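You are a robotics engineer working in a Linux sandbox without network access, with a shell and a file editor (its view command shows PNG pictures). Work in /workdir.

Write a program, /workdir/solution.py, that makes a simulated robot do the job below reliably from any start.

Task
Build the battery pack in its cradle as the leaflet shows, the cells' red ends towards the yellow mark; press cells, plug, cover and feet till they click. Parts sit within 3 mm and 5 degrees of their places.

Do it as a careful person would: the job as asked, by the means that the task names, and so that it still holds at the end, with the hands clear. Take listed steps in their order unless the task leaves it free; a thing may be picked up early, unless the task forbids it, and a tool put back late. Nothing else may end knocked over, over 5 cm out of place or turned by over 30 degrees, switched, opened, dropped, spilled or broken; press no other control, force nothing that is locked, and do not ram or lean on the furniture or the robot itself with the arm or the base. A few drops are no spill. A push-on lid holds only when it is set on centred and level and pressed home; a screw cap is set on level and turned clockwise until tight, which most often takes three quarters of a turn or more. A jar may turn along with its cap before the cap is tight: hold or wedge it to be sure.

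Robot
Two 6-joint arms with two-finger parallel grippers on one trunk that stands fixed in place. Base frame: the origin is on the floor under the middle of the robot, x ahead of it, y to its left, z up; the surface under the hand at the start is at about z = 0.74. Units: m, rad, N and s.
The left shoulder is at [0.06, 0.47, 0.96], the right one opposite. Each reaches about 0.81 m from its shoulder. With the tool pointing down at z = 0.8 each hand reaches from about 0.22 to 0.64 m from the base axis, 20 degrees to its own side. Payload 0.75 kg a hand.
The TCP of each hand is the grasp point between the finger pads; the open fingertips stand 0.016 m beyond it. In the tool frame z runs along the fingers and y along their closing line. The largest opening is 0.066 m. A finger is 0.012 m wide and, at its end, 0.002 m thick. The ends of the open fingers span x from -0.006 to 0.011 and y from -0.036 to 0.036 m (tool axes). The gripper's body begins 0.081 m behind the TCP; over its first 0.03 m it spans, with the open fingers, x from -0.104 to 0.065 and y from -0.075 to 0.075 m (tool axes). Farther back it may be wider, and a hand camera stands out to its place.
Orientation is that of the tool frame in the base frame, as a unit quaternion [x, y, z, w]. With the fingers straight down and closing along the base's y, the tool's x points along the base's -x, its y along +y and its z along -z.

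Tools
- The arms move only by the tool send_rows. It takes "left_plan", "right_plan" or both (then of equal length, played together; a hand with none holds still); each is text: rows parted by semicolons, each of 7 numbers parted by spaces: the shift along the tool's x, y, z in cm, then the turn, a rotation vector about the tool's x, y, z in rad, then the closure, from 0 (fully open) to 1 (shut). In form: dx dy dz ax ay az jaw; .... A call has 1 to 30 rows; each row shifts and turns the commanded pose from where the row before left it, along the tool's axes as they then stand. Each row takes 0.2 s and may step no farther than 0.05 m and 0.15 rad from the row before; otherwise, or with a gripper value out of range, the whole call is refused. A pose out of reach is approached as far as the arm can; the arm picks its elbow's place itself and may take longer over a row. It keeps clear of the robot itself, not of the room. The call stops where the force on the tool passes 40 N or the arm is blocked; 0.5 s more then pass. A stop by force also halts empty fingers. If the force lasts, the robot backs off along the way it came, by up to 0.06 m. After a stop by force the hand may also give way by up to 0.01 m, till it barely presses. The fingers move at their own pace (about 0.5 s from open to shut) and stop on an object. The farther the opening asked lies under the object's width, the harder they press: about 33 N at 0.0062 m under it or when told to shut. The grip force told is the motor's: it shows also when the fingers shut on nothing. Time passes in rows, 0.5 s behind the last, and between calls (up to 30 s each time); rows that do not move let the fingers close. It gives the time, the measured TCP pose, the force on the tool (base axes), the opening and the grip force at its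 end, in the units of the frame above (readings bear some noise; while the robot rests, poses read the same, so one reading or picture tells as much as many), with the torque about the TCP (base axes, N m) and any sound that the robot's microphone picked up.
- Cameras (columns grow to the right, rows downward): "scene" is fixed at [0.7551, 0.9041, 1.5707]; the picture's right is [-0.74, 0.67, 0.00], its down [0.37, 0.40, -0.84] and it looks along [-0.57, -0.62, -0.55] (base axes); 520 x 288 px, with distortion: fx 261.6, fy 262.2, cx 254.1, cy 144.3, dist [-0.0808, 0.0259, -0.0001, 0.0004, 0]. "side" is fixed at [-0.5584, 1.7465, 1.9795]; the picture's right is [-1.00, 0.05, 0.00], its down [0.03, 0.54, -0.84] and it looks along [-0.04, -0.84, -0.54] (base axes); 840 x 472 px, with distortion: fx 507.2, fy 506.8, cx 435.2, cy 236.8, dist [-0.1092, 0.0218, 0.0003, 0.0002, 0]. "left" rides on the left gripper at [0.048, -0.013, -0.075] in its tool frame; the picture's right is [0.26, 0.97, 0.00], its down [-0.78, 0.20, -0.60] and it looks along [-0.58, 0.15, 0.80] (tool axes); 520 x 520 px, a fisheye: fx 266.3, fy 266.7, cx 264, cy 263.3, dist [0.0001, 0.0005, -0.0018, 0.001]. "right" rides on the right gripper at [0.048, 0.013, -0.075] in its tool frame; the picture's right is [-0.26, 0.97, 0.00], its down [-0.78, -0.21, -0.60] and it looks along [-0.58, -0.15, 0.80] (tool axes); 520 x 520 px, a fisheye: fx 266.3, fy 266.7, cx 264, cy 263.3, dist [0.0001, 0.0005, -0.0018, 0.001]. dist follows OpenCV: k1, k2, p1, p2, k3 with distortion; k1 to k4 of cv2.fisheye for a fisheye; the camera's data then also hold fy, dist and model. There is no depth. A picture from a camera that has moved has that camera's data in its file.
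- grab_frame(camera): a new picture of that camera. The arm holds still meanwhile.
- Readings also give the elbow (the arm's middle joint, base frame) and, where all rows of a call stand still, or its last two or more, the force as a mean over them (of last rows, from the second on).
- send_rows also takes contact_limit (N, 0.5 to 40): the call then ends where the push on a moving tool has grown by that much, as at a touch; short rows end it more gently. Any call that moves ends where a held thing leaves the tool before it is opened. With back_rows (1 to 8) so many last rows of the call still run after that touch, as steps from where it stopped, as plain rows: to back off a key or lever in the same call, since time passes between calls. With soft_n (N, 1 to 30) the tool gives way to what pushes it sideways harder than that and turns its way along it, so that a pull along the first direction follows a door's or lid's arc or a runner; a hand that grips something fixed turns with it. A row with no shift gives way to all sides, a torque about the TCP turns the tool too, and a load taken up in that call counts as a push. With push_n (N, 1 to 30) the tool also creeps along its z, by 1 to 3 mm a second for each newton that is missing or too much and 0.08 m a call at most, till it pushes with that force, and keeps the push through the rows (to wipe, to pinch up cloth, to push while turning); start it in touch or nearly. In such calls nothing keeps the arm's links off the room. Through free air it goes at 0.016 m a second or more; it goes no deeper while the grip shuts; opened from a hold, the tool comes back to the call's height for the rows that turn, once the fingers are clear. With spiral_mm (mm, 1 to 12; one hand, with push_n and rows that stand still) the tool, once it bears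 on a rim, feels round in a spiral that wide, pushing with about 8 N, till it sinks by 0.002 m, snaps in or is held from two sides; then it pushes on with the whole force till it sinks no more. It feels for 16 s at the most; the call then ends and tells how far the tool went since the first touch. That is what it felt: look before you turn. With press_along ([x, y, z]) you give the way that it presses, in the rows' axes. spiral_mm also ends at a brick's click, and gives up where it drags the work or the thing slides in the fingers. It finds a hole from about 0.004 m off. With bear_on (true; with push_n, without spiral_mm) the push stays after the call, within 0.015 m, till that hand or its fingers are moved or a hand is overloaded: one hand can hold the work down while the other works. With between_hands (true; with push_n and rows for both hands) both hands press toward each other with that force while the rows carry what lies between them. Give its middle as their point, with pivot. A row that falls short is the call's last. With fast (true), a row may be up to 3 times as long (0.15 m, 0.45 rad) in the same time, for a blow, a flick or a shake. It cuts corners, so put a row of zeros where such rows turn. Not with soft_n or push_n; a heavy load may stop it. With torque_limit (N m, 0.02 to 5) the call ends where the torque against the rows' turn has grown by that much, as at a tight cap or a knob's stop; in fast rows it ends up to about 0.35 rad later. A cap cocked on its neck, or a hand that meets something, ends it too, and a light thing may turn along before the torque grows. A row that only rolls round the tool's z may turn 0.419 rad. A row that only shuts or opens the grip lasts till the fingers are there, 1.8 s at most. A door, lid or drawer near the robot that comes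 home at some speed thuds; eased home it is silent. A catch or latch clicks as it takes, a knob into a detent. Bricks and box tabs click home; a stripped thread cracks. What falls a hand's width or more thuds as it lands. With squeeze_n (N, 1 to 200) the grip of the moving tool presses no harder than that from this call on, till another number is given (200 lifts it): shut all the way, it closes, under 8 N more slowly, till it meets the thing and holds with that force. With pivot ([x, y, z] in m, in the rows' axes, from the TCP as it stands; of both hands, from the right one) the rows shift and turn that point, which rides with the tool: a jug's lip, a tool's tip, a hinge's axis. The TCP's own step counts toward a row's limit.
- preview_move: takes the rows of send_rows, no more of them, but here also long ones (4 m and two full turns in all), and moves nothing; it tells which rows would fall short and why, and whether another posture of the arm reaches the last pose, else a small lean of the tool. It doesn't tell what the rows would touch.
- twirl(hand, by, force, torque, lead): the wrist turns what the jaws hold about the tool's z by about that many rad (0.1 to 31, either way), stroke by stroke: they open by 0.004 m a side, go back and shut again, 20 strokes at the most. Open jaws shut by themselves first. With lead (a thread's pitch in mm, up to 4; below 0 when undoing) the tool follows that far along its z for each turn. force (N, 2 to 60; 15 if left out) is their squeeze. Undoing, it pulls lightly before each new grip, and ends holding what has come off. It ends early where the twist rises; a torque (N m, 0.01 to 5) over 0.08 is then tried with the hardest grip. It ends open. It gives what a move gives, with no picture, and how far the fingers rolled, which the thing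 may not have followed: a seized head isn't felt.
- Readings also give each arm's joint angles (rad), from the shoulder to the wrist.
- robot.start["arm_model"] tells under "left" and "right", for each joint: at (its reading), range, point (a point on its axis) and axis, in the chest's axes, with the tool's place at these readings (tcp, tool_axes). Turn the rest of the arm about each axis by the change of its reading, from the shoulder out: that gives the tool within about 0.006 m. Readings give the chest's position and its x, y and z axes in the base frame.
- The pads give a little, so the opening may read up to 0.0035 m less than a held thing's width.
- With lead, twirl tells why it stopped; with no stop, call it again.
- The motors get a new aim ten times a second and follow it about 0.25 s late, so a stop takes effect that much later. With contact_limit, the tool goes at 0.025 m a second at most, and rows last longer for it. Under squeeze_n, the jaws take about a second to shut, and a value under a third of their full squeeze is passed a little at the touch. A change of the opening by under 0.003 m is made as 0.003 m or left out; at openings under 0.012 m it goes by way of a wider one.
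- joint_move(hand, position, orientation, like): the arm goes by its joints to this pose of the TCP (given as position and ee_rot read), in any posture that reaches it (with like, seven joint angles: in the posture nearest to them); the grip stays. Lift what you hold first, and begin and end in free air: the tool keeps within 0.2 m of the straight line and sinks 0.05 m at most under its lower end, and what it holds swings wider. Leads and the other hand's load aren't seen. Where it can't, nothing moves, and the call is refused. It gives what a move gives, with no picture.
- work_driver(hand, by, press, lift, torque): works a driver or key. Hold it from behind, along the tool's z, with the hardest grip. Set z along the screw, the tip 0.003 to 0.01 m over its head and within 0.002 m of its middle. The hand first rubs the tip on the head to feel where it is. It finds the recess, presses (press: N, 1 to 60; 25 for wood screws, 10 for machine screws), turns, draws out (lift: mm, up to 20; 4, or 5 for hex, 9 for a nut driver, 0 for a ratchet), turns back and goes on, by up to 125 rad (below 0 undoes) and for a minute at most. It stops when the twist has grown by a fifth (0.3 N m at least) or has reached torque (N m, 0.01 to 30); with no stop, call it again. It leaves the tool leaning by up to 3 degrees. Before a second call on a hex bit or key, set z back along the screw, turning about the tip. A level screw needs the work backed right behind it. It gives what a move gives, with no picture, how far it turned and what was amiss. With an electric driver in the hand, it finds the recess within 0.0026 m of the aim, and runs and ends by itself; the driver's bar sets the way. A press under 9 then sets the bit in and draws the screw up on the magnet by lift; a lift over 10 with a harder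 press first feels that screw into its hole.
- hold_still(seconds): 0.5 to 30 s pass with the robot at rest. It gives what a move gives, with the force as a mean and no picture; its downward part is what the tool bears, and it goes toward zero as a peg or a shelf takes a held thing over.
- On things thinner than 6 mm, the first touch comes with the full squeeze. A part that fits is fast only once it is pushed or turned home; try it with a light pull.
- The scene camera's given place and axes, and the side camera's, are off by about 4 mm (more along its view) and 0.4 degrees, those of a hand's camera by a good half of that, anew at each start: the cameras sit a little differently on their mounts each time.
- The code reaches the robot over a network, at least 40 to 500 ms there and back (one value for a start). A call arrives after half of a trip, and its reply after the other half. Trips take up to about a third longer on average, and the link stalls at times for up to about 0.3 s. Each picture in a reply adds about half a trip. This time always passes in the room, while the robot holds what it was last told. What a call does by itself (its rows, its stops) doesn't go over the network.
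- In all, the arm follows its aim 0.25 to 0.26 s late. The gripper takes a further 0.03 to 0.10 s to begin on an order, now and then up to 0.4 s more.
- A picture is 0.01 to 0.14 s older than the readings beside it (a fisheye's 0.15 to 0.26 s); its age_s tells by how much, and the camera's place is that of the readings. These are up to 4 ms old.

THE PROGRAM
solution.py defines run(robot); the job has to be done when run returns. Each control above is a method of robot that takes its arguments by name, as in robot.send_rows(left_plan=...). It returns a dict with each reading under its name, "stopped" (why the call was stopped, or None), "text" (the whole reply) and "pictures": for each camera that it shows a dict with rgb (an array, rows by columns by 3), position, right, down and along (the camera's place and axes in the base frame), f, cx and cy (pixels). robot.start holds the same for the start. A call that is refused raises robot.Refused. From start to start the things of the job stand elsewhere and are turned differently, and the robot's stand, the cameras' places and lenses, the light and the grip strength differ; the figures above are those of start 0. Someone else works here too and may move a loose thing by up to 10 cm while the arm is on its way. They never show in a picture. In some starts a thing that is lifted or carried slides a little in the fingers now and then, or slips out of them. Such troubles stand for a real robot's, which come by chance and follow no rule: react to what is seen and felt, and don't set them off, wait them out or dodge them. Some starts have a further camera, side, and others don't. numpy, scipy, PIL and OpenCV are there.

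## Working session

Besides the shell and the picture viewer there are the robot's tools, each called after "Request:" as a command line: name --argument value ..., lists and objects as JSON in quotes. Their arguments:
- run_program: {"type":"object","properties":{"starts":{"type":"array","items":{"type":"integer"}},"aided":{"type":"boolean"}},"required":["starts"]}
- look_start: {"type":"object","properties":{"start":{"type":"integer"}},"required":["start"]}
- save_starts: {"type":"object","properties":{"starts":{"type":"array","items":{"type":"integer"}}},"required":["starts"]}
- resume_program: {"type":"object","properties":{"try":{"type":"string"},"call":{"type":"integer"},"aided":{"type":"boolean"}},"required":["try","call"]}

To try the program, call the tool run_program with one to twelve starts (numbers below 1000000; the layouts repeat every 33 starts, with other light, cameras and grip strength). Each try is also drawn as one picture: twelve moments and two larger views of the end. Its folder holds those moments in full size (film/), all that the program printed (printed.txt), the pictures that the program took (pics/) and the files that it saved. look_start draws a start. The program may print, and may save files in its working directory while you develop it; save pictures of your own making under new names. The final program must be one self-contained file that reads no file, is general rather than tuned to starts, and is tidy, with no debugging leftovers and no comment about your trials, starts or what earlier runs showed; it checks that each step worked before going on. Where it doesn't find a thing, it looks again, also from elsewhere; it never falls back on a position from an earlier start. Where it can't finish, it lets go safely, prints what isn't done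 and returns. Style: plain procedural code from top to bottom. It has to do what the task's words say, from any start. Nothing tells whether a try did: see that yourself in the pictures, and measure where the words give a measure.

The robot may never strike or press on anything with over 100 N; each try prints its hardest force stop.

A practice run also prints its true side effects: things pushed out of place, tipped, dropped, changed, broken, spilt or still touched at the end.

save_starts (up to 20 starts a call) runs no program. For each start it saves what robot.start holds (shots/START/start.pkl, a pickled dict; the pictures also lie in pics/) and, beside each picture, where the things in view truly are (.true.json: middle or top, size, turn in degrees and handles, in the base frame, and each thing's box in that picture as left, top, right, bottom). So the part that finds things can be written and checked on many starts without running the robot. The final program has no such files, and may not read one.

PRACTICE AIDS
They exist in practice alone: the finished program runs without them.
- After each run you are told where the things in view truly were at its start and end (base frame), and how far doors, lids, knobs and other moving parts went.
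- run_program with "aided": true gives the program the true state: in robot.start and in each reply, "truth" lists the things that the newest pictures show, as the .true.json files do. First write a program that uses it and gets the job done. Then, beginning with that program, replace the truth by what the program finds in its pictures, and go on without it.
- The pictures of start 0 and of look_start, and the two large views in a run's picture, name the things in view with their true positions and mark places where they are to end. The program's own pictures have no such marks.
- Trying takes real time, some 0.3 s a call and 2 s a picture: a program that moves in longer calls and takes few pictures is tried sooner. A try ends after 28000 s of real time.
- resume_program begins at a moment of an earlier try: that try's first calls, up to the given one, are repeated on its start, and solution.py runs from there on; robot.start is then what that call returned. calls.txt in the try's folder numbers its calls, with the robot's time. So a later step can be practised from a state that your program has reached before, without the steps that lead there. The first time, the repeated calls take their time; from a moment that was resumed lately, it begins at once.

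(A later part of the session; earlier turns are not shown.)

```bash
cd /workdir; cat src/e_find.py | sed -n 1,200p; grep -n "def view_pose" -A22 src/d_calib.py; grep -n "def board_top_shape" -B14 -A22 src/c_shapes.py
```

```text
# ---------------------------------------------------------------- finding things

# How each kind looks from above: the height of that view, then weighted patches (mm) of the colour layers.
PATTERNS = {
    'cradle': (6, [*((name, 1, (-135, 135, -38, 38)) for name in ('cream', 'green', 'red', 'yellow')),
                   ('cream', -0.3, (-135, 135, 46, 54)), ('cream', -0.3, (-135, 135, -54, -46)),
                   ('cream', -0.15, (143, 151, -38, 38)), ('cream', -0.15, (-151, -143, -38, 38))]),
    'holder': (4, [('blue', 1, (-120, 120, -44, 44))]),
    'shell': (5, [*((name, 0.7, (-108, 106, -27, 27)) for name in ('dark', 'green', 'red')),
                  ('yellow', 0.3, (112, 126, -25, 25)),
                  ('dark', -0.15, (-110, 110, 34, 42)), ('dark', -0.15, (-110, 110, -42, -34))]),
    'cover': (10, [('dark', 1, (-108, 108, -27, 27)),
                   ('dark', -0.2, (-110, 110, 38, 46)), ('dark', -0.2, (-110, 110, -46, -38)),
                   *((name, weight, (x, x + 12, -27, 27))
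                     for name, weight in (('dark', -0.15), ('yellow', -0.5)) for x in (114, -126))]),
    'cell': (10, [('green', 0.55, (-30, 19, -6, 6)), ('red', 0.45, (23, 31, -6, 6))]),
    'plug': (15, [('cream', 0.8, (-8, 8, -18, 18)), ('gold', 0.5, (-8, 8, -18, 18)),
                  ('cream', -0.25, (-26, -18, -20, 20)), ('cream', -0.25, (18, 26, -20, 20)),
                  ('cream', -0.25, (-10, 10, 28, 36)), ('cream', -0.25, (-10, 10, -36, -28))]),
    'foot': (12, [('level', 4, (-10, 10, -5, 5)),
                  ('level', -1.2, (-12, 12, 8, 11)), ('level', -1.2, (-12, 12, -11, -8)),
                  ('level', -0.8, (13, 16, -7, 7)), ('level', -0.8, (-16, -13, -7, 7)),
                  ('plain', 1, (-10, 10, -5, 5)), ('strange', -4, (-35, 35, -30, 30))]),
    'foot on cover': (12, [('plain', 1, (-10, 10, -5, 5)),
                           ('dark', 0.25, (-12, 12, 9, 13)), ('dark', 0.25, (-12, 12, -13, -9)),
                           ('dark', 0.25, (14, 18, -7, 7)), ('dark', 0.25, (-18, -14, -7, 7))]),
}
GRID = 2 * MM
BENCH_MIDDLE, BENCH_HALF = (0.5, -0.1), (0.32, 0.6)


def paint(image, places, points, value):
    """Fills the hull of the points in an image that lies on the grid of places."""
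    step = places[0, 1, 0] - places[0, 0, 0]
    hull = cv2.convexHull(np.int32(np.round((points[:, :2] - places[0, 0, :2]) / step * 16)))
    cv2.fillConvexPoly(image, hull, value, cv2.LINE_8, 4)


def candidates(pictures, kind, middle, half, taken, count, level=TABLE):
    """The best places for a thing of that kind, apart from the things taken: (score, pose) each."""
    height, patches = PATTERNS[kind]
    places = plane(middle, half, level + height * MM, GRID)
    names = sorted({name for name, _, _ in patches})
    maps, seen = evidence(pictures, places, names, taken)
    stack = np.dstack([maps[name] for name in names])
    size = int(max(np.hypot(max(np.abs(box[:2])), max(np.abs(box[2:]))) for _, _, box in patches) * MM / GRID) + 1
    stack = cv2.copyMakeBorder(stack, size, size, size, size, cv2.BORDER_CONSTANT)
    u, v = np.meshgrid(*[np.arange(-size, size + 1) * GRID / MM] * 2)
    best, angles = np.full(seen.shape, -9.0), np.zeros(seen.shape)
    for angle in np.arange(0, 360 if kind in ('shell', 'cell') else 180, 4 if size > 25 else 7.5) * DEG:
        x, y = u * np.cos(angle) + v * np.sin(angle), v * np.cos(angle) - u * np.sin(angle)
        kernel = np.zeros(u.shape + (len(names),), np.float32)
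        for name, weight, (x0, x1, y0, y1) in patches:
            inside = np.clip(np.minimum.reduce([x - x0, x1 - x, y - y0, y1 - y]) * MM / GRID + 0.5, 0, 1)
            kernel[..., names.index(name)] += weight * inside / inside.sum()
        score = cv2.matchTemplate(stack, kernel, cv2.TM_CCORR)
        angles[score > best] = angle
        best = np.maximum(best, score)
    found = []
    for _ in range(count):
        at = np.unravel_index(best.argmax(), best.shape)
        X = lying(*places[at][:2], level, angles[at])
        found.append((best[at], X))
        paint(best, places, apply(X, corners(np.add(SOLIDS[kind][0], [-5, 5] * 3))), -9)
    return found


def best_views(pictures, points, count):
    """The pictures that show the point, or all the points, from nearest."""
    points = np.atleast_2d(points)
    views = [picture for picture in pictures
             if sample(picture['free'], pixels(picture, apply(inv(eye(picture)), points))).min() > 0.99]
    return sorted(views, key=lambda picture: np.linalg.norm(eye(picture)[:3, 3] - points.mean(0)))[:count]


def upright(X):
    """A cell's pose, rolled so that its y is level."""
    y = unit(np.cross([0, 0, 1], X[:3, 0]))
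    return pose(np.stack([X[:3, 0], y, np.cross(X[:3, 0], y)], 1), X[:3, 3])


def refit(pictures, kind, start, across, height, lean, boxes, radii=(7, 5, 3, 2, 2)):
    """Fits a thing that rests near start; the numbers are how far off that may be."""
    up = np.abs(start[2, :3]) > 0.7
    spread = np.r_[np.where(up, height, across), np.where(up, 12 * across, lean)]
    if kind == 'cell':
        spread[3] = 1e-5
    result = fit(pictures, SHAPES[kind], start, spread, boxes, radii, 1.2 if kind == 'foot' else 3.0)
    if kind == 'cell':
        result['pose'] = upright(result['pose'])
    return result


def refit_askew(pictures, kind, start, boxes):
    """Fits a thing that may lie higher than start, and lean either way along its length."""
    lean = 0.25 if kind == 'cell' else 0.07
    starts = [shift(z=height) @ start @ pose(ry(turn))
              for height, turn in ((0, 0), (0.006, 0), (0.003, lean), (0.003, -lean))]
    results = [refit(pictures, kind, X, 0.004, 0.005, 0.2, boxes, (9, 7, 5, 3, 2, 2)) for X in starts]
    return max(results, key=lambda result: result['count'])


def clearly_better(usual, other):
    return other if other['count'] > 1.15 * usual['count'] + 3 else usual


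def comb_score(picture, X):
    """How well the stripes that the picture shows lie where a plug at X has its comb."""
    score = 0.0
    y = np.linspace(-18.8, 18.8, 48, endpoint=False)
    lines = ([(8 * s, z, s, 0) for s in (1, -1) for z in (-7, -5, 0, 3, 6)]
             + [(x, 10 * s, 0, s) for s in (1, -1) for x in (-6, -3, 4, 6)])
    viewer = apply(inv(X), eye(picture)[:3, 3])
    for x, z, *normal in lines:
        at = pixels(picture, apply(inv(eye(picture)) @ X, np.c_[0 * y + x, y, 0 * y + z] * MM))
        if unit(viewer - [x * MM, 0, z * MM])[::2] @ normal > 0.3 and sample(picture['free'], at).min() > 0.99:
            blue = sample(picture['smooth'], at)[:, 2]
            stripes = abs(np.mean((blue - blue.mean()) * np.exp(2j * np.pi * y / 4.7))) / (blue.mean() + 10)
            score += (stripes - 0.008) * (1 if x > 3 and z > -2 else -1)
    return score


def plug_pose(pictures, X, boxes):
    """Fits the plug, whose length lies along X's y, and tells from its comb which side is up."""
    options = []
    for turn, height in ((0, 10), (-90, 8)):
        start = lying(*X[:2, 3], X[2, 3] + height * MM, yaw_of(X)) @ pose(ry(turn * DEG))
        results = [refit([picture], 'plug', start, 0.004, 0.0012, 0.03, boxes) for picture in pictures]
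        best = max(results, key=lambda result: result['count'])
        for flip in (np.eye(3), rx(np.pi), ry(np.pi), rz(np.pi)):
            score = sum(comb_score(picture, result['pose'] @ pose(flip)) + 0.25 * result['share']
                        for picture, result in zip(pictures, results))
            options.append(dict(best, pose=best['pose'] @ pose(flip), score=score))
    return max(options, key=lambda option: option['score'])


def find_board(pictures):
    """Finds the board in the clips along either edge of the holder, or else in the shell, once it has been there."""
    starts = [holder['pose'] @ shift(0, 0.039 * side, 0.004) for holder in known('holder') for side in (1, -1)]
    results = [refit(best_views(pictures, X[:3, 3], 3), 'board', X, 0.003, 0.001, 0.02, others()) for X in starts]
    add_things('board', [(result['share'], result['pose']) for result in results if result['share'] > 0.4])
    for shell in known('shell') if missing('board') and any(map(in_the_way, lost('board'))) else ():
        X = shell['pose'] @ BOARD_SEAT
        result = refit_askew(best_views(pictures, X[:3, 3], 4), 'board', X, others())
        add_things('board', [(1, result['pose'])] if result['share'] > 0.55 else [])


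def foot_score(pictures, X):
    """Near 1 if X has an even top of about the bench's grey, a little pinker, and dark sides."""
    features = []
    for picture in best_views(pictures, apply(X, corners((-9, 9, -4.5, 4.5, 12, 12))), 4):
        at = lambda points: pixels(picture, apply(inv(eye(picture)) @ X, points))
        colour = lambda points: np.log(sample(picture['smooth'], at(points)) + 4).reshape(-1, 3)
        top = colour(plane((0, 0), (0.009, 0.0045), 0.012, 1.5 * MM))
        ring = np.array([[0.028 * np.cos(a), 0.025 * np.sin(a), 0] for a in np.linspace(0, 2 * np.pi, 40)])
        bare = sample(layers(picture)['plain'] * picture['free'], at(ring)) > 0.5
        r, g, b = top.mean(0) - np.median(colour(ring)[bare] if bare.sum() > 3 else top, 0)
        viewer = apply(inv(X), eye(picture)[:3, 3])
        sides = [colour(np.array([side])).mean() - top.mean()
                 for side in MM * np.array([(12, 0, 6), (-12, 0, 6), (0, 7, 6), (0, -7, 6)])
                 if (viewer - side)[:2] @ unit(side[:2]) > 0.25 * viewer[2]]
        features.append([((r + b) / 2 - g - 0.011) / 0.01, (r - b - 0.006) / 0.022, (g + 0.05) / 0.09,
                         max(top.mean(1).std() - 0.025, 0) / 0.015, max(max(sides, default=-0.45) + 0.45, 0) / 0.15])
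    return 1 - np.square(np.median(features, 0)).sum() / 10 if features else 0


LEAST_SCORE = {'cradle': 0.45, 'holder': 0.6, 'shell': 0.75, 'cover': 0.7, 'cell': 0.62, 'plug': 0.6, 'foot': 1.0}
LARGE = ('shell', 'cover')
MAY_LIE_HIGH = (*LARGE, 'cell')
COUNT = {'holder': 1, 'shell': 1, 'cover': 1, 'cell': 6, 'board': 1, 'plug': 1, 'foot': 2}


def known(kind, placed=None):
    return [thing for thing in S['things'] if thing['kind'] == kind and placed in (None, thing['placed'])]


def missing(kind):
    return COUNT[kind] - len(known(kind))


def lost(kind):
    """The things of that kind that are no longer seen where they were, the latest first."""
    return [thing for thing in S['former'][::-1] if thing['kind'] == kind
            and all(np.linalg.norm((thing['pose'] - one['pose'])[:3, 3]) > 0.02 for one in known(kind))]


def follow_shell():
    """Puts the things that sit in the shell where the shell is."""
    for shell in known('shell'):
        for thing in S['things']:
            if 'seat' in thing and thing is not shell:
                thing['pose'] = shell['pose'] @ thing['seat']


def seat_frame(kind):
    """The frame in which the seats for that kind are given."""
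    return known('cradle' if kind == 'shell' else 'shell')[0]['pose']

107:def view_pose(hand, point, distance, yaw, least_tilt=0):
108-    """A pose from which the camera sees the point past the fingertips, leaning no more than needed."""
109-    outward = unit(np.r_[point[:2] - shoulder(hand)[:2], 0])
110-    for tilt in np.arange(least_tilt, 60, 4) * DEG:
111-        R = rot(np.cross(outward, [0, 0, 1]) * tilt) @ rz(yaw) @ DOWN
112-        M = pose(R, point - R @ (MOUNT[hand][:3, 3] + distance * unit(np.array([-0.2, 0.05 * SIDE[hand], 1]))))
113-        if in_reach(hand, M):
114-            break
115-    return M
116-
117-
118-def swoop(hand, goal):
119-    """Goes to the pose by way of a safe height, for use while the bench is not yet mapped."""
120-    high = lambda M: pulled_in(hand, shift(z=max(0.94 - M[2, 3], 0)) @ M, 0.006)
121-    move(hand, high(tool(hand)), high(goal), goal)
122-
123-
124-def rest_pose(hand):
125-    return pose(DOWN, (0.27, 0.44 * SIDE[hand], 0.98))
126-
127-
128-def overview():
129-    """Eight pictures that cover the bench."""
43-        return box_outline((-110, -29, 0), (110, 29, 24.2), viewer, DARK, 2)
44-    body = box_outline((-110, -28.9, 0), (110, 28.9, 7), viewer, DARK)
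45-    edges = [body[body[:, 0] < 0.1095], TONGUE_EDGES]
46-    for x, facing in [(bay + 33.1 * end, -end) for bay in (-70, 0, 70) for end in (1, -1)]:
47-        if (viewer[0] - x * MM) * facing > 0.3 * viewer[2]:
48-            edges += [rectangle(7.4, 15, y - 3.65, y + 3.65, x, BRIGHT, 1.7)[:, X_FOR_Z] for y in (14.5, -14.5)]
49-    edges = np.vstack(edges)
50-    return edges[~hidden(edges[:, :3], viewer, DIVIDERS)]
51-
52-
53-def box_shape(low, high, colour, step):
54-    return lambda viewer: box_outline(low, high, viewer, colour, step)
55-
56-
57:def board_top_shape(viewer):
58-    return rectangle(-61.6, 61.6, -0.85, 0.85, 18, BRIGHT, 2, 0.4)
59-
60-
61-def foot_shape(viewer):
62-    """The top, which is lighter than the sides and than the shade around them."""
63-    return rectangle(-11.5, 11.5, -6.6, 6.6, 12, BRIGHT, 1.2)
64-
65-
66-def held_foot_shape(X):
67-    """The silhouette of a foot near X, which is darker than the bench behind it, but lighter than the cover."""
68-    def shape(viewer):
69-        edges = box_outline(*FOOT_BOX, viewer, DARK, 1.2)
70-        beyond = apply(X, viewer + 3 * (edges[:, :3] - viewer))
71-        edges[hidden(beyond, apply(X, viewer), [bulk(cover) for cover in known('cover')]), 9:] = BRIGHT
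72-        return edges
73-    return shape
74-
75-
76-def arc(x, first, last, outward, colour):
77-    angle = np.linspace(first, last, 11)[1:-1]
78-    c, s, none = np.cos(angle), np.sin(angle), 0 * angle
79-    places = np.c_[none + x, 8.9 * c, 8.9 * s] * MM
```

```bash
cd /workdir; cat src/f_plan.py | sed -n 1,200p; cat dev/trace.py; cat dev/cont.py; cat mkstate.py; cat off.py
```

```text
# ---------------------------------------------------------------- planning grasps

TIP = MM * np.array([[8.7, 0, 16.8], [0, 0, 15.4]])  # the corners of a fingertip
# Points on the hand's body, on the camera's stalk, on the bracket opposite to it and on the wrist.
BODY = MM * np.array([(x, y, z) for x in (-40, -20, 0, 20, 40) for y in np.linspace(-75, 75, 9) for z in (-78, -111)]
                     + [(x, y, z) for x in (50, 66) for y in (-26, -9, 9, 26) for z in (-64, -90)]
                     + [(x, y, z) for x, z in ((-60, -88), (-82, -81), (-104, -84), (-122, -115), (-100, -150))
                        for y in (-30, -10, 10, 30)]
                     + [(x, y, z) for x in (-40, 0, 40) for y in (-40, 0, 40) for z in (-160, -200, -235)])


def finger_points(width):
    """Points on the fingers at that opening, in the tool frame."""
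    fingers = []
    for back in (0, 2, 4, 7, 10, 14, 19, 25, 32, 40, 50, 60):
        near, far, out = 8.7 + 0.1 * back, -0.29 * back, 2 + 0.78 * back
        rim = np.array([(far, 0), (far, 2 + 0.1 * back), (near - 8, out), (near, out), (near, 0), (far, 0)])
        fingers += [(*(a + (b - a) * t), 16.3 - back) for a, b in zip(rim, rim[1:]) for t in (0, 0.33, 0.67)]
    fingers = MM * np.array(fingers) + [0, width / 2, 0]
    return np.vstack([fingers, fingers * [1, -1, 1]])


def grasp(turn, pitch, along, lowest, softness=1.0):
    """The tool in a thing's frame: turned about z and leaning between its fingers by these degrees,
    its tips so many mm along the thing and their lowest corner at that height. With a small softness (m),
    it is that corner which lies there, rather than the tips' middle."""
    R = rz(turn * DEG) @ ry(pitch * DEG) @ DOWN
    tip = TIP @ R.T
    middle = np.average(tip, 0, np.exp(-tip[:, 2] / softness))
    return pose(R, np.array([along, 0, lowest]) * MM - [*middle[:2], tip[:, 2].min()])


def grasps(turns, pitches, alongs, lowest, softness=1.0):
    return np.array([grasp(turn, pitch, along, lowest, softness)
                     for turn in turns for pitch in pitches for along in alongs])


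PITCHES = range(-42, 37, 6)
GRASPS = {
    'shell': grasps((0, 180), PITCHES, range(-75, 76, 15), 1.5),
    'cover': grasps((0, 180), PITCHES, range(-75, 76, 15), 4),
    'cell': grasps((0, 180), PITCHES, (-10, -5, 0, 5, 10), -3.2),
    'board': grasps((0, 180), PITCHES, (-30, -15, 0, 15, 30), 13),
    'plug': np.array([pose(ry(a * DEG) @ rz(turn * DEG) @ DOWN) @ shift(-0.004, 0, -0.012)
                      for a in range(-180, 180, 6) for turn in (0, 180)]
                     + [pose(ry(a * DEG) @ rz(np.pi / 2)) @ G
                        for a in (0, 90, 180, 270) for G in grasps((0, 180), PITCHES, (0,), -3)]),
    'foot': grasps((0, 180, 90, 270), PITCHES, (0,), 7),
}
SIZE = {'shell': (238, 58, 18), 'cover': (220, 58, 16), 'cell': (65, 18, 18), 'board': (124, 2, 18),
        'plug': (16, 40, 20), 'foot': (24, 14, 12)}
LEEWAY = 0.011  # by how much the fingers open beyond a thing to take it


def thickness(kind, G):
    """How thick the thing is between the fingers, for a grasp G."""
    return SIZE[kind][np.abs(G[:3, 1]).argmax()] * MM


def widened(heights, size):
    return cv2.dilate(heights, cv2.getStructuringElement(cv2.MORPH_ELLIPSE, (size, size)))


def terrain(*but):
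    """The height map, widened a little and a lot."""
    heights = height_map(*but)
    return [widened(heights, size) for size in (3, 9, 25)]


def sinking(heights, poses, points):
    """For each pose, how deep the lowest of its points lies under the map."""
    moved = (points @ poses[:, :3, :3].transpose(0, 2, 1) + poses[:, None, :3, 3] - MAP[0, 0]).astype(np.float32)
    u, v = (np.clip(moved[..., i] / MM + 0.5, 0, heights.shape[1 - i] - 1).astype(int) for i in (0, 1))
    return (heights[v, u] - moved[..., 2]).max(1)


def reach_cost(hand, poses, spare=0.003):
    """Infinite for poses with less slack than spare; grows with the tool's lean, a flat view and towards the limits."""
    wrist, room = wrist_of(hand, poses), slack(hand, poses)
    distance = np.linalg.norm(wrist, axis=1)
    heading = np.arctan2(wrist[:, 1], wrist[:, 0])
    dip = np.arctan2(-wrist[:, 2], np.hypot(wrist[:, 0], wrist[:, 1]))
    dip += np.arccos(np.clip(distance / (UPPER_ARM + FOREARM), 0, 1))
    forearm = np.stack([np.cos(heading) * np.cos(dip), np.sin(heading) * np.cos(dip), -np.sin(dip)], 1)
    local = np.einsum('nij,ni->nj', poses[:, :3, :3], forearm)
    roll = np.abs(np.arctan2(local[:, 1], -local[:, 0]))
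    lean = np.arccos(np.clip(-poses[:, 2, 2], -1, 1))
    cost = 0.6 * (lean / (30 * DEG)) ** 2 + np.clip((0.016 - room) / 0.009, 0, None) ** 2
    cost += np.clip((0.003 - room) / 0.0015, 0, None) ** 2 + np.clip((roll - 2.5) / 0.3, 0, None) ** 2
    cost += np.clip((np.abs(poses[:, 2, 1]) - np.sin(37 * DEG)) / 0.02, 0, None) ** 2  # one finger far under the other
    cost += np.clip((np.arccos(-poses[:, 2, :3] @ MOUNT[hand][:3, 2]) - 45 * DEG) / (16 * DEG), 0, None) ** 2
    good = (room > spare) & (distance > 0.24) & (local[:, 2] < 0.88) & (roll < 2.8) & (lean < 50 * DEG)
    doubtful = good & (poses[:, 0, 3] < TRUNK[0] + 0.24)
    body = BODY @ poses[doubtful][:, :3:2, :3].transpose(0, 2, 1) + poses[doubtful][:, None, :3:2, 3]
    good[doubtful] = ~(body < TRUNK).all(2).any(1)
    return np.where(good, cost, np.inf)


def touch_cost(maps, poses, width):
    """Grows with how near the gripper, at that opening, comes to anything."""
    fingers = finger_points(min(width, WIDEST))
    deep = lambda heights, points, margin, most: np.clip((sinking(heights, poses, points) + margin) / MM, 0, most)
    return (0.8 * deep(maps[0], fingers, 0, 15) + 0.15 * deep(maps[1], fingers, 0, 15)
            + 0.4 * deep(maps[1], BODY, 0.004, 30) + 0.08 * deep(maps[2], BODY, 0.015, 30))


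def variants(kind, X, rolls, either_way):
    """The poses that stand for the same place."""
    if kind == 'cell':
        return [X @ pose(rx(roll * DEG)) for roll in rolls]
    return [X, X @ pose(rz(np.pi))] if either_way and kind in ('cover', 'board', 'foot') else [X]


def stand_costs(hand, kind, places, maps, leeway, spare=0.003):
    """For each grasp, the least cost of holding the thing at one of the places, and which place that is."""
    G = GRASPS[kind]
    poses = (np.array(places)[:, None] @ G).reshape(-1, 4, 4)
    cost = reach_cost(hand, poses, spare)
    widths = np.tile([thickness(kind, g) for g in G], len(places)) if maps else []
    for width in np.unique(widths):
        chosen = np.isfinite(cost) & (widths == width)
        if chosen.any():
            cost[chosen] += touch_cost(maps, poses[chosen], width + leeway)
    cost = cost.reshape(len(places), -1)
    return cost.min(0), cost.argmin(0)


PICK_ROLLS = (0, -12, 12, -24, 24, -32, 32, -38, 38, -40, 40, -43, 43)
SEAT_ROLLS = (0, -7, 7, -14, 14, -21, 21)


def pick_costs(kind, X, maps):
    """For each hand: the cost of each grasp on a thing at X, and the thing's pose that goes with it."""
    tips = (GRASPS[kind] @ [*TIP.mean(0), 1])[:, 0]
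    off_centre = (tips / {'cell': 0.022, 'shell': 0.036 / np.sqrt(1 + len(known('cell', True)))}.get(kind, 0.045)) ** 2
    picks, places = {}, np.array(variants(kind, X, PICK_ROLLS, False))
    if kind == 'cell':  # the bench stops the lower finger early; the upper one rolls the cell towards it
        places = np.array([shift(*X[:3, 1] * -0.006 * np.sin(roll * DEG)) @ V for roll, V in zip(PICK_ROLLS, places)])
    if kind == 'shell' and X[2, 3] > TABLE + 0.003:  # no bench keeps the fingertips from reaching under it
        places = shift(z=0.002) @ places
    for hand in HANDS:
        cost, which = stand_costs(hand, kind, places, maps, LEEWAY, -0.001 if kind == 'cell' else 0.003)
        picks[hand] = cost + off_centre, places[which]
    for hand, failed in S['failed']:
        alike = np.abs(picks[hand][1] @ GRASPS[kind] - failed) @ [0.02, 0.02, 0.02, 1] < 0.015
        picks[hand][0][alike.all(1)] += 3
    return picks


def put_costs(kind, places, maps, weight=1.0):
    costs = {hand: stand_costs(hand, kind, places, maps, 0.003) for hand in HANDS}
    return {hand: (weight * cost, np.array(places)[which]) for hand, (cost, which) in costs.items()}


def best_move(kind, picks, puts):
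    """The cheapest way to take a thing from one place to the other with one grasp."""
    hand = min(HANDS, key=lambda hand: (picks[hand][0] + puts[hand][0]).min())
    total = picks[hand][0] + puts[hand][0]
    i = total.argmin()
    return {'cost': total[i], 'hand': hand, 'grasp': GRASPS[kind][i], 'from': picks[hand][1][i], 'to': puts[hand][1][i]}


def resting(kind, X, x, y, yaw):
    """The pose of a thing that lies like X, at that spot on the bench."""
    R = rz(yaw - yaw_of(X @ pose(rz(np.pi / 2)))) @ X[:3, :3] if kind == 'plug' else rz(yaw)
    low = 0.009 if kind == 'cell' else -(corners(SOLIDS[kind][0]) @ R.T)[:, 2].min()
    return pose(R, (x, y, TABLE + low))


def free_places(kind, heights):
    """Some hundred places on the bare bench with room for the thing and the fingers: (x, y, yaw, room) each."""
    room = cv2.distanceTransform(np.uint8(S['bare'] & (heights < MM)), cv2.DIST_L2, 3) * MM
    length, width = np.array(SIZE[kind][1::-1] if kind == 'plug' else SIZE[kind][:2]) * MM
    spots = MAP[::15, ::15].reshape(-1, 3)
    spots = spots[(np.hypot(spots[:, 0] - 0.06, np.abs(spots[:, 1]) - 0.47) < 0.66) & (room[::15, ::15].ravel() > 0.03)]
    places = []
    for yaw in np.arange(0, 360, 15) * DEG:
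        spine = np.linspace(-1, 1, 9)[:, None] * (length - width) / 2 * rz(yaw + np.pi / 2 * (kind == 'plug'))[:2, 0]
        least = sample(room, (spots[:, None, :2] + spine - MAP[0, 0, :2]) / MM).min(1) - width / 2
        places += [(x, y, yaw, margin) for (x, y, _), margin in zip(spots, least)
                   if margin > (0.004 if kind in LARGE else 0.022)]
    return np.random.default_rng(len(S['failed'])).permutation(places)[:700]


def plug_turns(kind, X):
    """The turns about its length that bring a plug one quarter nearer to standing."""
    angle = np.arctan2(X[2, 0], X[2, 2])
    if kind != 'plug' or abs(angle) < 45 * DEG:
        return []
    return [np.sign(angle) * np.pi / 2] if abs(angle) < 135 * DEG else [np.pi / 2, -np.pi / 2]


def onward_cost(kind, rest, seat_puts, maps):
    """What it costs to bring a thing on from the bench."""
    picks = pick_costs(kind, rest, maps)
    costs = [picks[hand][0][(rest @ pose(ry(turn)) @ GRASPS[kind])[:, 2, 2] < -np.cos(56 * DEG)].min()
             for turn in plug_turns(kind, rest) for hand in HANDS]
    return min(costs) + 10 if costs else best_move(kind, picks, seat_puts)['cost']


import pickle, time, traceback
np.set_printoptions(linewidth=200, suppress=True, precision=1)
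LOG, FITS, TRUTH, EVENTS, CUR = [], [], [], [], {}
LIMIT = [8, 16]
NOTES = open('notes.txt', 'w')
def note(*a):
    print(f"[{S['reading']['t']:.0f}|{len(LOG) - 1}]", *a, file=NOTES, flush=True)
    if a[0] in ('PUT', 'SURVEY', 'TIPS', '  STOP', 'ANCHOR'): EVENTS.append({'PUT': lambda: a[1][:2] + '+-'[not a[2]], 'SURVEY': lambda: 'S' + a[1], 'TIPS': lambda: 'tips' + '+-'[not a[1]], '  STOP': lambda: 'slip' if 'left the' in a[1] else 'STOP', 'ANCHOR': lambda: 'anchor'}[a[0]]())
_look = look
def look(hand):
    raw = call(S['robot'].grab_frame, camera=hand)
    if 'heard' in raw.get('text', ''): note('  SAID (look)', [l for l in raw['text'].split('\n') if 'heard' in l])
    p = prepare(hand, raw['pictures'][hand], opening(hand))
    p['index'] = len(LOG)
    LOG.append({k: v for k, v in p.items() if k not in ('smooth', 'free', 'rgb')})
    LOG[-1].update(t=S['reading']['t'], truth=raw.get('truth'), things=[dict(t) for t in S.get('things', [])])
    return p
_fit = fit
def fit(pictures, shape, start, spread, boxes=(), *a, **k):
    r = _fit(pictures, shape, start, spread, boxes, *a, **k)
    o = shape(apply(inv(r['pose']), eye(pictures[0])[:3, 3])).astype(np.float32) if len(pictures) == 1 else None
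    FITS.append(dict(r, pics=[p.get('index') for p in pictures], outline=o, start=start, spread=spread, boxes=boxes))
    return r
def six(M): return untwist(M) * [1000, 1000, 1000, 1 / DEG, 1 / DEG, 1 / DEG]
def lean(M): return int(np.degrees(np.arccos(min(1, -M[2, 2]))))
_plan = plan_seating
def plan_seating(things, seats, park=False):
    p = _plan(things, seats, park)
    if np.isfinite(p['cost']):
        note('PLAN', things[0]['kind'], p['hand'], 'spot' if p['spot'] else f"seat{p['seat']}", f"cost {p['cost']:.1f} lean", lean(p['from'] @ p['grasp']), lean(p['to'] @ p['grasp']), 'from', p['from'][:3, 3] * 1000, 'to', p['to'][:3, 3] * 1000)
    else: note('PLAN', things[0]['kind'], 'none')
    return p
_track = track
def track(picture, thing):
    before = thing['pose']; n = len(FITS)
    ok = _track(picture, thing)
    r = max(FITS[n:], key=lambda r: r['count'])
    note(' track', ok, six(inv(before) @ r['pose']), r['count'], f"{r['share']:.2f}")
    return ok
_grip = measure_grip
def measure_grip(picture, thing):
    before = thing['grip']; n = len(FITS)
    ok = _grip(picture, thing)
    note(' grip', ok, six(inv(before) @ thing['grip']), [(f['count'], round(float(f['share']), 2)) for f in FITS[n:]], f"w {picture['opening'] * 1000:.1f}")
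    return ok
_station = measure_station
def measure_station(picture, kind, held=None):
    n = len(FITS); before = seat_frame(kind)
    r = _station(picture, kind, held)
    CUR['station'] = before if r is None else r
    if r is None: EVENTS.append('GONE')
    note(' station', None if r is None else six(inv(before) @ r), 'play', six(inv(before) @ seat_frame(kind))[[0, 1, 5]], [(f['count'], round(float(f['share']), 2)) for f in FITS[n:]])
    return r
_settle = settle
def settle(hand, goal, *a, **k):
    r = _settle(hand, goal, *a, **k)
    e = tool(hand) @ inv(goal)
    note(' settle', (tool(hand)[:3, 3] - goal[:3, 3]) * 1000, rotvec(e[:3, :3]) / DEG)
    return r
_send = send
def send(paths, **options):
    r = _send(paths, **options)
    if r['stopped']: note('  FELT' if 'push_n' in options else '  STOP', r['stopped'][:170])
    if 'heard: pop' in r.get('text', ''): EVENTS.append('POP')
    for line in r.get('text', '').split('\n'):
        if not line.startswith(('t:', 'left', 'right', 'chest', 'stopped', 'stops so')) and 'stops so far' not in line: note('  SAID', line[:150])
    return r
_push = push
def push(hand, force, *a, **k):
    r = _push(hand, force, *a, **k)
    if CUR.get('seat') is not None:
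        t = CUR['plan']['thing']; F = inv(CUR['station'])
        at = (tool(hand) @ t['grip'])[:3, 3] if opening(hand) > 0.005 or t['kind'] == 'board' else apply(tool(hand), TIP.mean(0))
        note('  push', -force[2], (apply(F, at) - CUR['seat'][:3, 3]) * 1000, r[hand + '_wrist_force'][2])
    return r
_take = take
def take(plan):
    CUR['plan'] = plan; CUR['seat'] = None
    r = _take(plan)
    note('TAKE', r, apply(inv(plan['thing']['grip']), TIP).round(4).ravel() * 1000 if r else '')
    return r
_lower = lower_into_seat
def lower_into_seat(hand, thing, seat):
    CUR['seat'] = seat; c = S['clicks']
    r = _lower(hand, thing, seat); note('LOWER', r, 'clicks', S['clicks'] - c); return r
_feel = feel_round
def feel_round(hand):
    _feel(hand); t = CUR['plan']['thing']; EVENTS.append('spiral')
    note('  push', 'spiral', (apply(inv(CUR['station']), (tool(hand) @ t['grip'])[:3, 3]) - CUR['seat'][:3, 3]) * 1000, 0)
_offset = offset_from_seat
def offset_from_seat(*a):
    r = _offset(*a); note(' offset', None if r is None else six(r), FITS[-1]['count'], f"{FITS[-1]['share']:.2f}"); return r
_tips = press_with_fingertips
def press_with_fingertips(*a):
    r = _tips(*a); note('TIPS', r); return r
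_put = put_in
def put_in(plan, seat):
    entered = _put(plan, seat); r = plan['thing']['placed']; note('PUT', plan['thing']['kind'], r)
    CUR['bad'] = CUR.get('bad', 0) + (not r)
    if CUR['bad'] > LIMIT[0]: raise Exception('too many bad puts')
    return entered
MOVES = []
_learn = learn_friction
def learn_friction(hand):
    goal, lead = S['goal'][hand]
    MOVES.append(dict(hand=hand, t=S['reading']['t'], goal=goal, lead=lead, aim=joints(hand, S['aim'][hand]), read=read_joints(hand), band=S['band'][hand].copy(), w=opening(hand), jaw=S['jaw'][hand]))
    _learn(hand)
_jaw = set_jaw
def set_jaw(hand, width, **k):
    r = _jaw(hand, width, **k)
    if width > 0: note(' jaw', f"{width * 1000:.1f} {opening(hand) * 1000:.1f}")
    if width > 0.024 and opening(hand) < S['jaw'][hand] - 0.0015: EVENTS.append('stall')
    return r
_anchor = anchor
def anchor(hand):
    if LOG: note('ANCHOR', hand, tool(hand)[:3, 3] * 1000)
    _anchor(hand)
_inspect = inspect
def inspect(thing):
    r = _inspect(thing); note('INSPECT', r, [t['pose'][2, :3] for t in known(thing['kind'])]); return r
_survey = survey
def survey(pictures):
    _survey(pictures)
    note('SURVEY', ''.join(str(len(known(k))) for k in COUNT) + ('' if known('shell', True) or not any('seat' in t for t in S['things']) else 'out'))
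    CUR['surveys'] = CUR.get('surveys', 0) + 1
    if CUR['surveys'] > LIMIT[1]: raise Exception('too many surveys')
_closely = search_closely
def search_closely(kind):
    _closely(kind); note('CLOSELY', kind, missing(kind)); EVENTS.append('close' + '+-'[missing(kind) > 0])
_top = find_on_top
def find_on_top(pictures, kind, *a):
    n = missing(kind); _top(pictures, kind, *a); note('ONTOP', kind, n, missing(kind), S['things'][-1]['pose'][:3, 3] * 1000); EVENTS.append('top' + '+-'[missing(kind) == n])
_home = press_home
def press_home(picture, thing, seat):
    CUR['plan'] = dict(CUR.get('plan', {}), thing=thing); CUR['seat'] = seat
    r = _home(picture, thing, seat); note('HOME', r, thing['placed']); return r
_run = run
def run(robot):
    try: _run(robot)
    except Exception: traceback.print_exc(file=__import__('sys').stdout)
    finally:
        keep = {k: S[k] for k in S if k not in ('robot', 'reading')}
        pickle.dump(dict(pics=LOG, fits=FITS, S=keep, moves=MOVES), open('log.pkl', 'wb'))
        print(' '.join(EVENTS), 'clicks', S['clicks'], 'cpu', round(time.process_time()))

def run(robot):
    restore(robot)
    look_around()
    print('undone', build_pack())
    for hand in HANDS: go_to_rest(hand)
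"""./py mkstate.py run pic : writes dev/state.py, which restores S as it was at that picture"""
from off import *
import sys, base64, zlib
d=pickle.load(open(sys.argv[1]+'/log.pkl','rb')); St=d['S']
keep={k:St[k] for k in ('offsets','mount','band','cradle','strangers','bare')}
keep['strangers']=keep['strangers'][::10,::10].copy(); keep['bare']=keep['bare'][::10,::10].copy()
keep['things']=St['things'] if sys.argv[2]=='end' else d['pics'][int(sys.argv[2])]['things']
open('dev/state.py','w').write(f'''
import base64, zlib, pickle
def restore(robot):
    S.clear()
    S.update(robot=robot, reading=dict(robot.start), sightings={{}}, failed=[], clicks=0, slipped=False, doubt=False, goal={{}}, marks={{}})
    S.update(pickle.loads(zlib.decompress(base64.b64decode({base64.b64encode(zlib.compress(pickle.dumps(keep)))!r}))))
    for k in ('strangers', 'bare'): S[k] = np.repeat(np.repeat(S[k], 10, 0), 10, 1)[:MAP.shape[0], :MAP.shape[1]]
    S['former'] = []
    for t in S['things']:
        if 'seat' in t: t['seat'] = next(s for s in FAR_ROW + NEAR_ROW + FOOT_SEATS + [BOARD_SEAT, PLUG_SEAT, COVER_SEAT, SHELL_SEAT] if np.allclose(s, t['seat']))
    S['aim'] = {{hand: read_pose(hand) for hand in HANDS}}
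    S['jaw'] = {{hand: 0.0 if S['reading'][hand + '_grasp_force'] > 10 else opening(hand) for hand in HANDS}}
    for hand in HANDS: anchor(hand)
''')
from lib import *
import lib, pickle, glob
from tools_view import save, grid
np.set_printoptions(linewidth=200, suppress=True, precision=2)
def load_run(path, prepare=True):
    d = pickle.load(open(path + '/log.pkl', 'rb'))
    S.clear(); S.update(d['S'])
    files = [f for f in sorted(glob.glob(path + '/pics/*.png'), key=lambda f: int(f.split('/')[-1].split('_')[0])) if ('left' in f or 'right' in f) and '/000_' not in f]
    for p, f in zip(d['pics'], files[-len(d['pics']):]):
        if 'rgb' not in p: p['rgb'] = cv2.imread(f)[..., ::-1].copy()
    for p in d['pics'] if prepare else ():
        p['smooth'] = cv2.GaussianBlur(p['rgb'].astype(np.float32), (0, 0), 0.7)
        p['free'] = free_view(p)
    return d
def gam(im, g=0.5):
    return (255 * (np.clip(im, 0, 255) / 255.0) ** g).astype(np.uint8)
def ortho(p, frame, hx, hy, step, g=1.0, ticks=10, gain=1.0):
    """hx, hy, step in mm; y is up"""
    x, y = np.meshgrid(np.arange(-hx, hx + 1e-9, step), np.arange(hy, -hy - 1e-9, -step))
    at = pixels(p, apply(inv(eye(p)) @ frame, np.dstack([x, y, 0 * x]) * MM)).astype(np.float32)
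    im = gam(cv2.remap(p['rgb'], at, None, cv2.INTER_CUBIC) * gain, g)
    if ticks:
        for t in np.arange(-(hx // ticks) * ticks, hx + 1e-9, ticks):
            u = int(round((t + hx) / step)); cv2.line(im, (u, 0), (u, 14 if t == 0 else 6), (255, 0, 0), 1); cv2.line(im, (u, im.shape[0] - 7), (u, im.shape[0]), (255, 0, 0), 1)
        for t in np.arange(-(hy // ticks) * ticks, hy + 1e-9, ticks):
            v = int(round((hy - t) / step)); cv2.line(im, (0, v), (14 if t == 0 else 6, v), (255, 0, 0), 1); cv2.line(im, (im.shape[1] - 7, v), (im.shape[1], v), (255, 0, 0), 1)
    return im
def overlay(p, X, outline, scale=2, g=1.0, crop=None, agree=None, im=None):
    im = cv2.resize(gam(p['rgb'], g), None, fx=scale, fy=scale, interpolation=cv2.INTER_CUBIC) if im is None else im
    at = (pixels(p, apply(inv(eye(p)) @ X, outline[:, :3])) + 0.5) * scale - 0.5
    for i, a in enumerate(at):
        c = (0, 255, 255) if agree is None or agree[i] else (255, 0, 255)
        cv2.circle(im, (int(a[0] * 16), int(a[1] * 16)), 12, c, -1, cv2.LINE_AA, 4)
    if crop:
        c = at.mean(0).astype(int); h = crop * scale // 2
        im = np.pad(im, ((h, h), (h, h), (0, 0)))[max(c[1], 0):max(c[1], 0) + 2 * h, max(c[0], 0):max(c[0], 0) + 2 * h]
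    return im
def bundle(P, make, params, X, sig_p=2.0, tie=(0.5 * MM, 0.15 * DEG), rounds=(8, 6, 4, 3, 2, 2, 2), common=(0.02, 0.02, 0.002, 0.02, 0.02, 0.1), any_sign=False, least=3.0, boxes=lambda X: ()):
    """make(params dict, viewer) -> outline. Returns params, common pose, per-picture poses"""
    names = list(params); v = np.array([params[n] for n in names], float); v0 = v.copy(); X0 = X.copy()
    n = len(v); E = np.zeros((len(P), 6))
    sp = np.array([sig_p[k] for k in names]) if isinstance(sig_p, dict) else np.full(n, sig_p)
    for radius in rounds:
        N = n + 6 + 6 * len(P)
        pr = np.r_[sp, common, np.tile([tie[0]] * 3 + [tie[1]] * 3, len(P))] ** -2.0
        H = np.diag(pr); g = pr * np.r_[v - v0, untwist(inv(X0) @ X), E.ravel()]; res = []
        for i, p in enumerate(P):
            Xi = X @ twist(E[i]); cam = eye(p); M = inv(cam) @ Xi; viewer = apply(inv(Xi), cam[:3, 3])
            o = make(dict(zip(names, v)), viewer)
            keep = ~hidden(apply(Xi, o[:, :3]), cam[:3, 3], boxes(Xi))
            found, normal, st, iv = find_edges(p, M, o, radius)
            f = lambda pts: ((pixels(p, pts) - found) * normal).sum(1)
            pts = apply(M, o[:, :3]); miss = f(pts)
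            slope = np.stack([f(pts + d * 1e-5) - miss for d in M[:3, :3].T], 1) / 1e-5
            J = np.zeros((len(o), N)); Jp = np.hstack([slope, np.cross(o[:, :3], slope)])
            J[:, n:n + 6] = Jp; J[:, n + 6 + 6 * i:n + 12 + 6 * i] = Jp
            for k in range(n):
                for dlt in (1e-3, -1e-3):
                    w = v.copy(); w[k] += dlt; o2 = make(dict(zip(names, w)), viewer)
                    if o2.shape == o.shape: J[:, k] = (f(apply(M, o2[:, :3])) - miss) / dlt; break
            w = keep * iv * np.clip(st / least - 1, 0, 1) / (1 + (miss / (0.3 * radius)) ** 2) ** 2 / (0.45 * radius) ** 2
            H += J.T @ (J * w[:, None]); g += J.T @ (w * miss); res += list(miss[(w > 0) & (np.abs(miss) < 2)])
        st = -np.linalg.solve(H, g); v = v + st[:n]; X = X @ twist(st[n:n + 6]); E += st[n + 6:].reshape(-1, 6)
    sd = np.sqrt(np.diag(np.linalg.inv(H)))[:n]
    print({k: f'{a:.2f}±{b:.2f}' for k, a, b in zip(names, v, sd)}, 'rms', round(float(np.std(res)), 2), len(res), 'pose', X[:3, 3] * 1000, rotvec(X[:3, :3]) / DEG)
    print('scatter', E.std(0) * np.r_[[1000] * 3, [1 / DEG] * 3])
    return dict(zip(names, v)), X, [X @ twist(e) for e in E]
def stack(P, Xs, frame, hx, hy, step, near=60, g=0.6, gain=1.5, ticks=5):
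    acc = 0; ws = 1e-9
    x, y = np.meshgrid(np.arange(-hx, hx + 1e-9, step), np.arange(hy, -hy - 1e-9, -step))
    for p, X in zip(P, Xs):
        L = apply(frame, np.dstack([x, y, 0 * x]) * MM); v = apply(inv(X), eye(p)[:3, 3])
        at = pixels(p, apply(inv(eye(p)) @ X, L)).astype(np.float32)
        w = cv2.remap(p['free'], at, None, cv2.INTER_LINEAR) * np.exp(-(np.linalg.norm(L[..., :2] - v[:2], axis=-1) / MM / near) ** 4)
        acc = acc + cv2.remap(p['rgb'].astype(np.float32), at, None, cv2.INTER_CUBIC) * w[..., None]; ws = ws + w
    im = gam(acc / ws[..., None] * gain, g)
    for t in np.arange(-(hx // ticks) * ticks, hx + 1e-9, ticks):
        u = int(round((t + hx) / step)); cv2.line(im, (u, 0), (u, 14 if t == 0 else 6), (255, 0, 0), 1); cv2.line(im, (u, im.shape[0] - 7), (u, im.shape[0]), (255, 0, 0), 1)
    for t in np.arange(-(hy // ticks) * ticks, hy + 1e-9, ticks):
        v = int(round((hy - t) / step)); cv2.line(im, (0, v), (14 if t == 0 else 6, v), (255, 0, 0), 1); cv2.line(im, (im.shape[1] - 7, v), (im.shape[1], v), (255, 0, 0), 1)
    return im
def plot(series, w=480, h=260, title='', dots=False, ylim=None):
    im = np.full((h, w, 3), 255, np.uint8)
    xs = np.concatenate([s[0] for s in series]); ys = np.concatenate([s[1] for s in series])
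    x0, x1 = xs.min(), xs.max(); y0, y1 = ylim or (ys.min(), ys.max())
    f = lambda x, y: (int(30 + (x - x0) / (x1 - x0 + 1e-9) * (w - 40)), int(h - 15 - (y - y0) / (y1 - y0 + 1e-9) * (h - 35)))
    if y0 < 0 < y1: cv2.line(im, f(x0, 0), f(x1, 0), (200, 200, 200))
    if x0 < 0 < x1: cv2.line(im, f(0, y0), f(0, y1), (200, 200, 200))
    for (x, y), c in zip(series, [(0, 0, 0), (220, 0, 0), (0, 0, 230), (0, 160, 0), (200, 0, 200), (0, 170, 170)] * 3):
        pts = [f(a, b) for a, b in zip(x, y)]
        if dots:
            for p in pts: cv2.circle(im, p, 2, c, -1)
        else: cv2.polylines(im, [np.int32(pts)], False, c, 1, cv2.LINE_AA)
    cv2.putText(im, f'{title} y {y0:.1f}..{y1:.1f} x {x0:.1f}..{x1:.1f}', (30, 12), 0, 0.42, (0, 0, 0))
    return im
```

```bash
cd /workdir; grep -n "def raised" -A8 src/c_shapes.py; grep -n "def cheapest" -A14 src/f_plan.py; grep -n "BOARD_SEAT\|PLUG_SEAT" src/*.py | head; ls runs/*/log.pkl | wc -l; sed -n 1,30p t251b.py; grep -n "def fit" -A40 src/b_see.py
```

```text
146:def raised(kind, offset):
147-    """By how much that change of pose raises the thing's highest corner."""
148-    points = corners(SOLIDS[kind][0])
149-    return (apply(offset, points) - points)[:, 2].max()
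150-
151-
152-def covered(picture, things, grow=2.5):
153-    """Mask of the pixels that the things, grown by some mm, take up."""
154-    mask = np.zeros(picture['rgb'].shape[:2], np.uint8)
252:def cheapest(options, maps, width):
253-    """Of the poses for each hand, the hand and pose that cost least, with that cost."""
254-    best = (np.inf, None, None)
255-    for hand, poses in options.items():
256-        if len(poses):
257-            cost = reach_cost(hand, np.array(poses)) + touch_cost(maps, np.array(poses), width)
258-            best = min(best, (cost.min(), hand, poses[cost.argmin()]), key=lambda option: option[0])
259-    return best
260-
261-
262-# ---------------------------------------------------------------- the seats, in the shell's frame
263-
264-FAR_ROW = [shift(x, 0.0145, 0.0127) for x in (-0.07, 0, 0.07)]
265-NEAR_ROW = [shift(x, -0.0145, 0.0127) for x in (-0.07, 0, 0.07)]
266-BOARD_SEAT = shift(z=0.003)
src/e_find.py:145:        X = shell['pose'] @ BOARD_SEAT
src/f_plan.py:266:BOARD_SEAT = shift(z=0.003)
src/f_plan.py:267:PLUG_SEAT = shift(0.1195, 0, 0.0135)
src/z_run.py:105:         ('the board', 'board', [BOARD_SEAT]),
src/z_run.py:106:         ('the plug', 'plug', [PLUG_SEAT]),
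206
from off import *
d = load_run('runs/048_start251'); P = d['pics']
tiles = []
for i in [105] + list(range(106, 114)) + [126, 127, 128]:
    p = P[i]; S['things'] = [dict(t) for t in p['things']]; S['doubt'] = False
    st = lib.measure_station(p, 'board'); v = apply(inv(st), eye(p)[:3, 3]) * 1000
    im = ortho(p, st @ shift(z=0.021), 80, 16, 0.2, 0.7)
    for x in (-61.6, 61.6): cv2.drawMarker(im, (int((x + 80) / 0.2), int(16 / 0.2)), (255, 0, 255), 0, 8, 1)
    cv2.putText(im, f"{i} eye {v.round()}", (5, 30), 0, 0.6, (255, 255, 255), 2); tiles.append(im)
cv2.imwrite('v/a.png', np.hstack([np.vstack(tiles[:6]), np.vstack(tiles[6:])])[..., ::-1])
219:def fit(pictures, shape, start, spread, boxes=(), radii=(7, 5, 3, 2, 2), least=3.0):
220-    """Fits shape (viewer -> outline) near the pose start; spread is the prior's deviation in start's axes.
221-
222-    Gives the pose, the information that the pictures hold on it, the number of edge points
223-    in view, the number of those that agree, and their share."""
224-    prior = np.diag(1 / np.square(spread))
225-    X, info, count, in_view = start, np.zeros((6, 6)), 0, 0
226-    for radius in radii:
227-        views = []
228-        for picture in pictures:
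229-            camera = eye(picture)
230-            outline = shape(apply(inv(X), camera[:3, 3]))
231-            outline = outline[~hidden(apply(X, outline[:, :3]), camera[:3, 3], boxes)]
232-            if len(outline) > 5:
233-                views.append((picture, inv(camera), outline[:, :3],
234-                              *find_edges(picture, inv(camera) @ X, outline, radius)))
235-        for _ in range(3):
236-            info, pull, count, in_view = np.zeros((6, 6)), np.zeros(6), 0, 0
237-            for picture, to_camera, P, found, normal, strength, free in views:
238-                M = to_camera @ X
239-                points = apply(M, P)
240-                at = pixels(picture, points)
241-                miss = ((at - found) * normal).sum(1)
242-                slope = np.stack([((pixels(picture, points + d * 1e-5) - at) * normal).sum(1)
243-                                  for d in M[:3, :3].T], 1) / 1e-5
244-                J = np.hstack([slope, np.cross(P, slope)])
245-                trust = free * np.clip(strength / least - 1, 0, 1)
246-                weight = trust / (1 + (miss / (0.3 * radius)) ** 2) ** 2 / (0.45 * radius) ** 2
247-                info, pull = info + J.T @ (J * weight[:, None]), pull + J.T @ (weight * miss)
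248-                count, in_view = count + int(((trust > 0) & (np.abs(miss) < 1)).sum()), in_view + free.sum()
249-            X = X @ twist(-np.linalg.solve(info + prior, pull + prior @ untwist(inv(start) @ X)))
250-    return {'pose': X, 'info': info, 'in view': in_view, 'count': count, 'share': count / max(in_view, 1)}
251-
252-
253-def scan(picture, shape, start, reach, turn, boxes=()):
254-    """The pose on the plane of start, within reach and turn of it, where the outline meets most edges."""
255-    camera = eye(picture)
256-    outline = shape(apply(inv(start), camera[:3, 3]))
257-    outline = outline[~hidden(apply(start, outline[:, :3]), camera[:3, 3], boxes)]
258-    outline = outline[::max(1, len(outline) // 70)]
259-    if len(outline) < 6:
```

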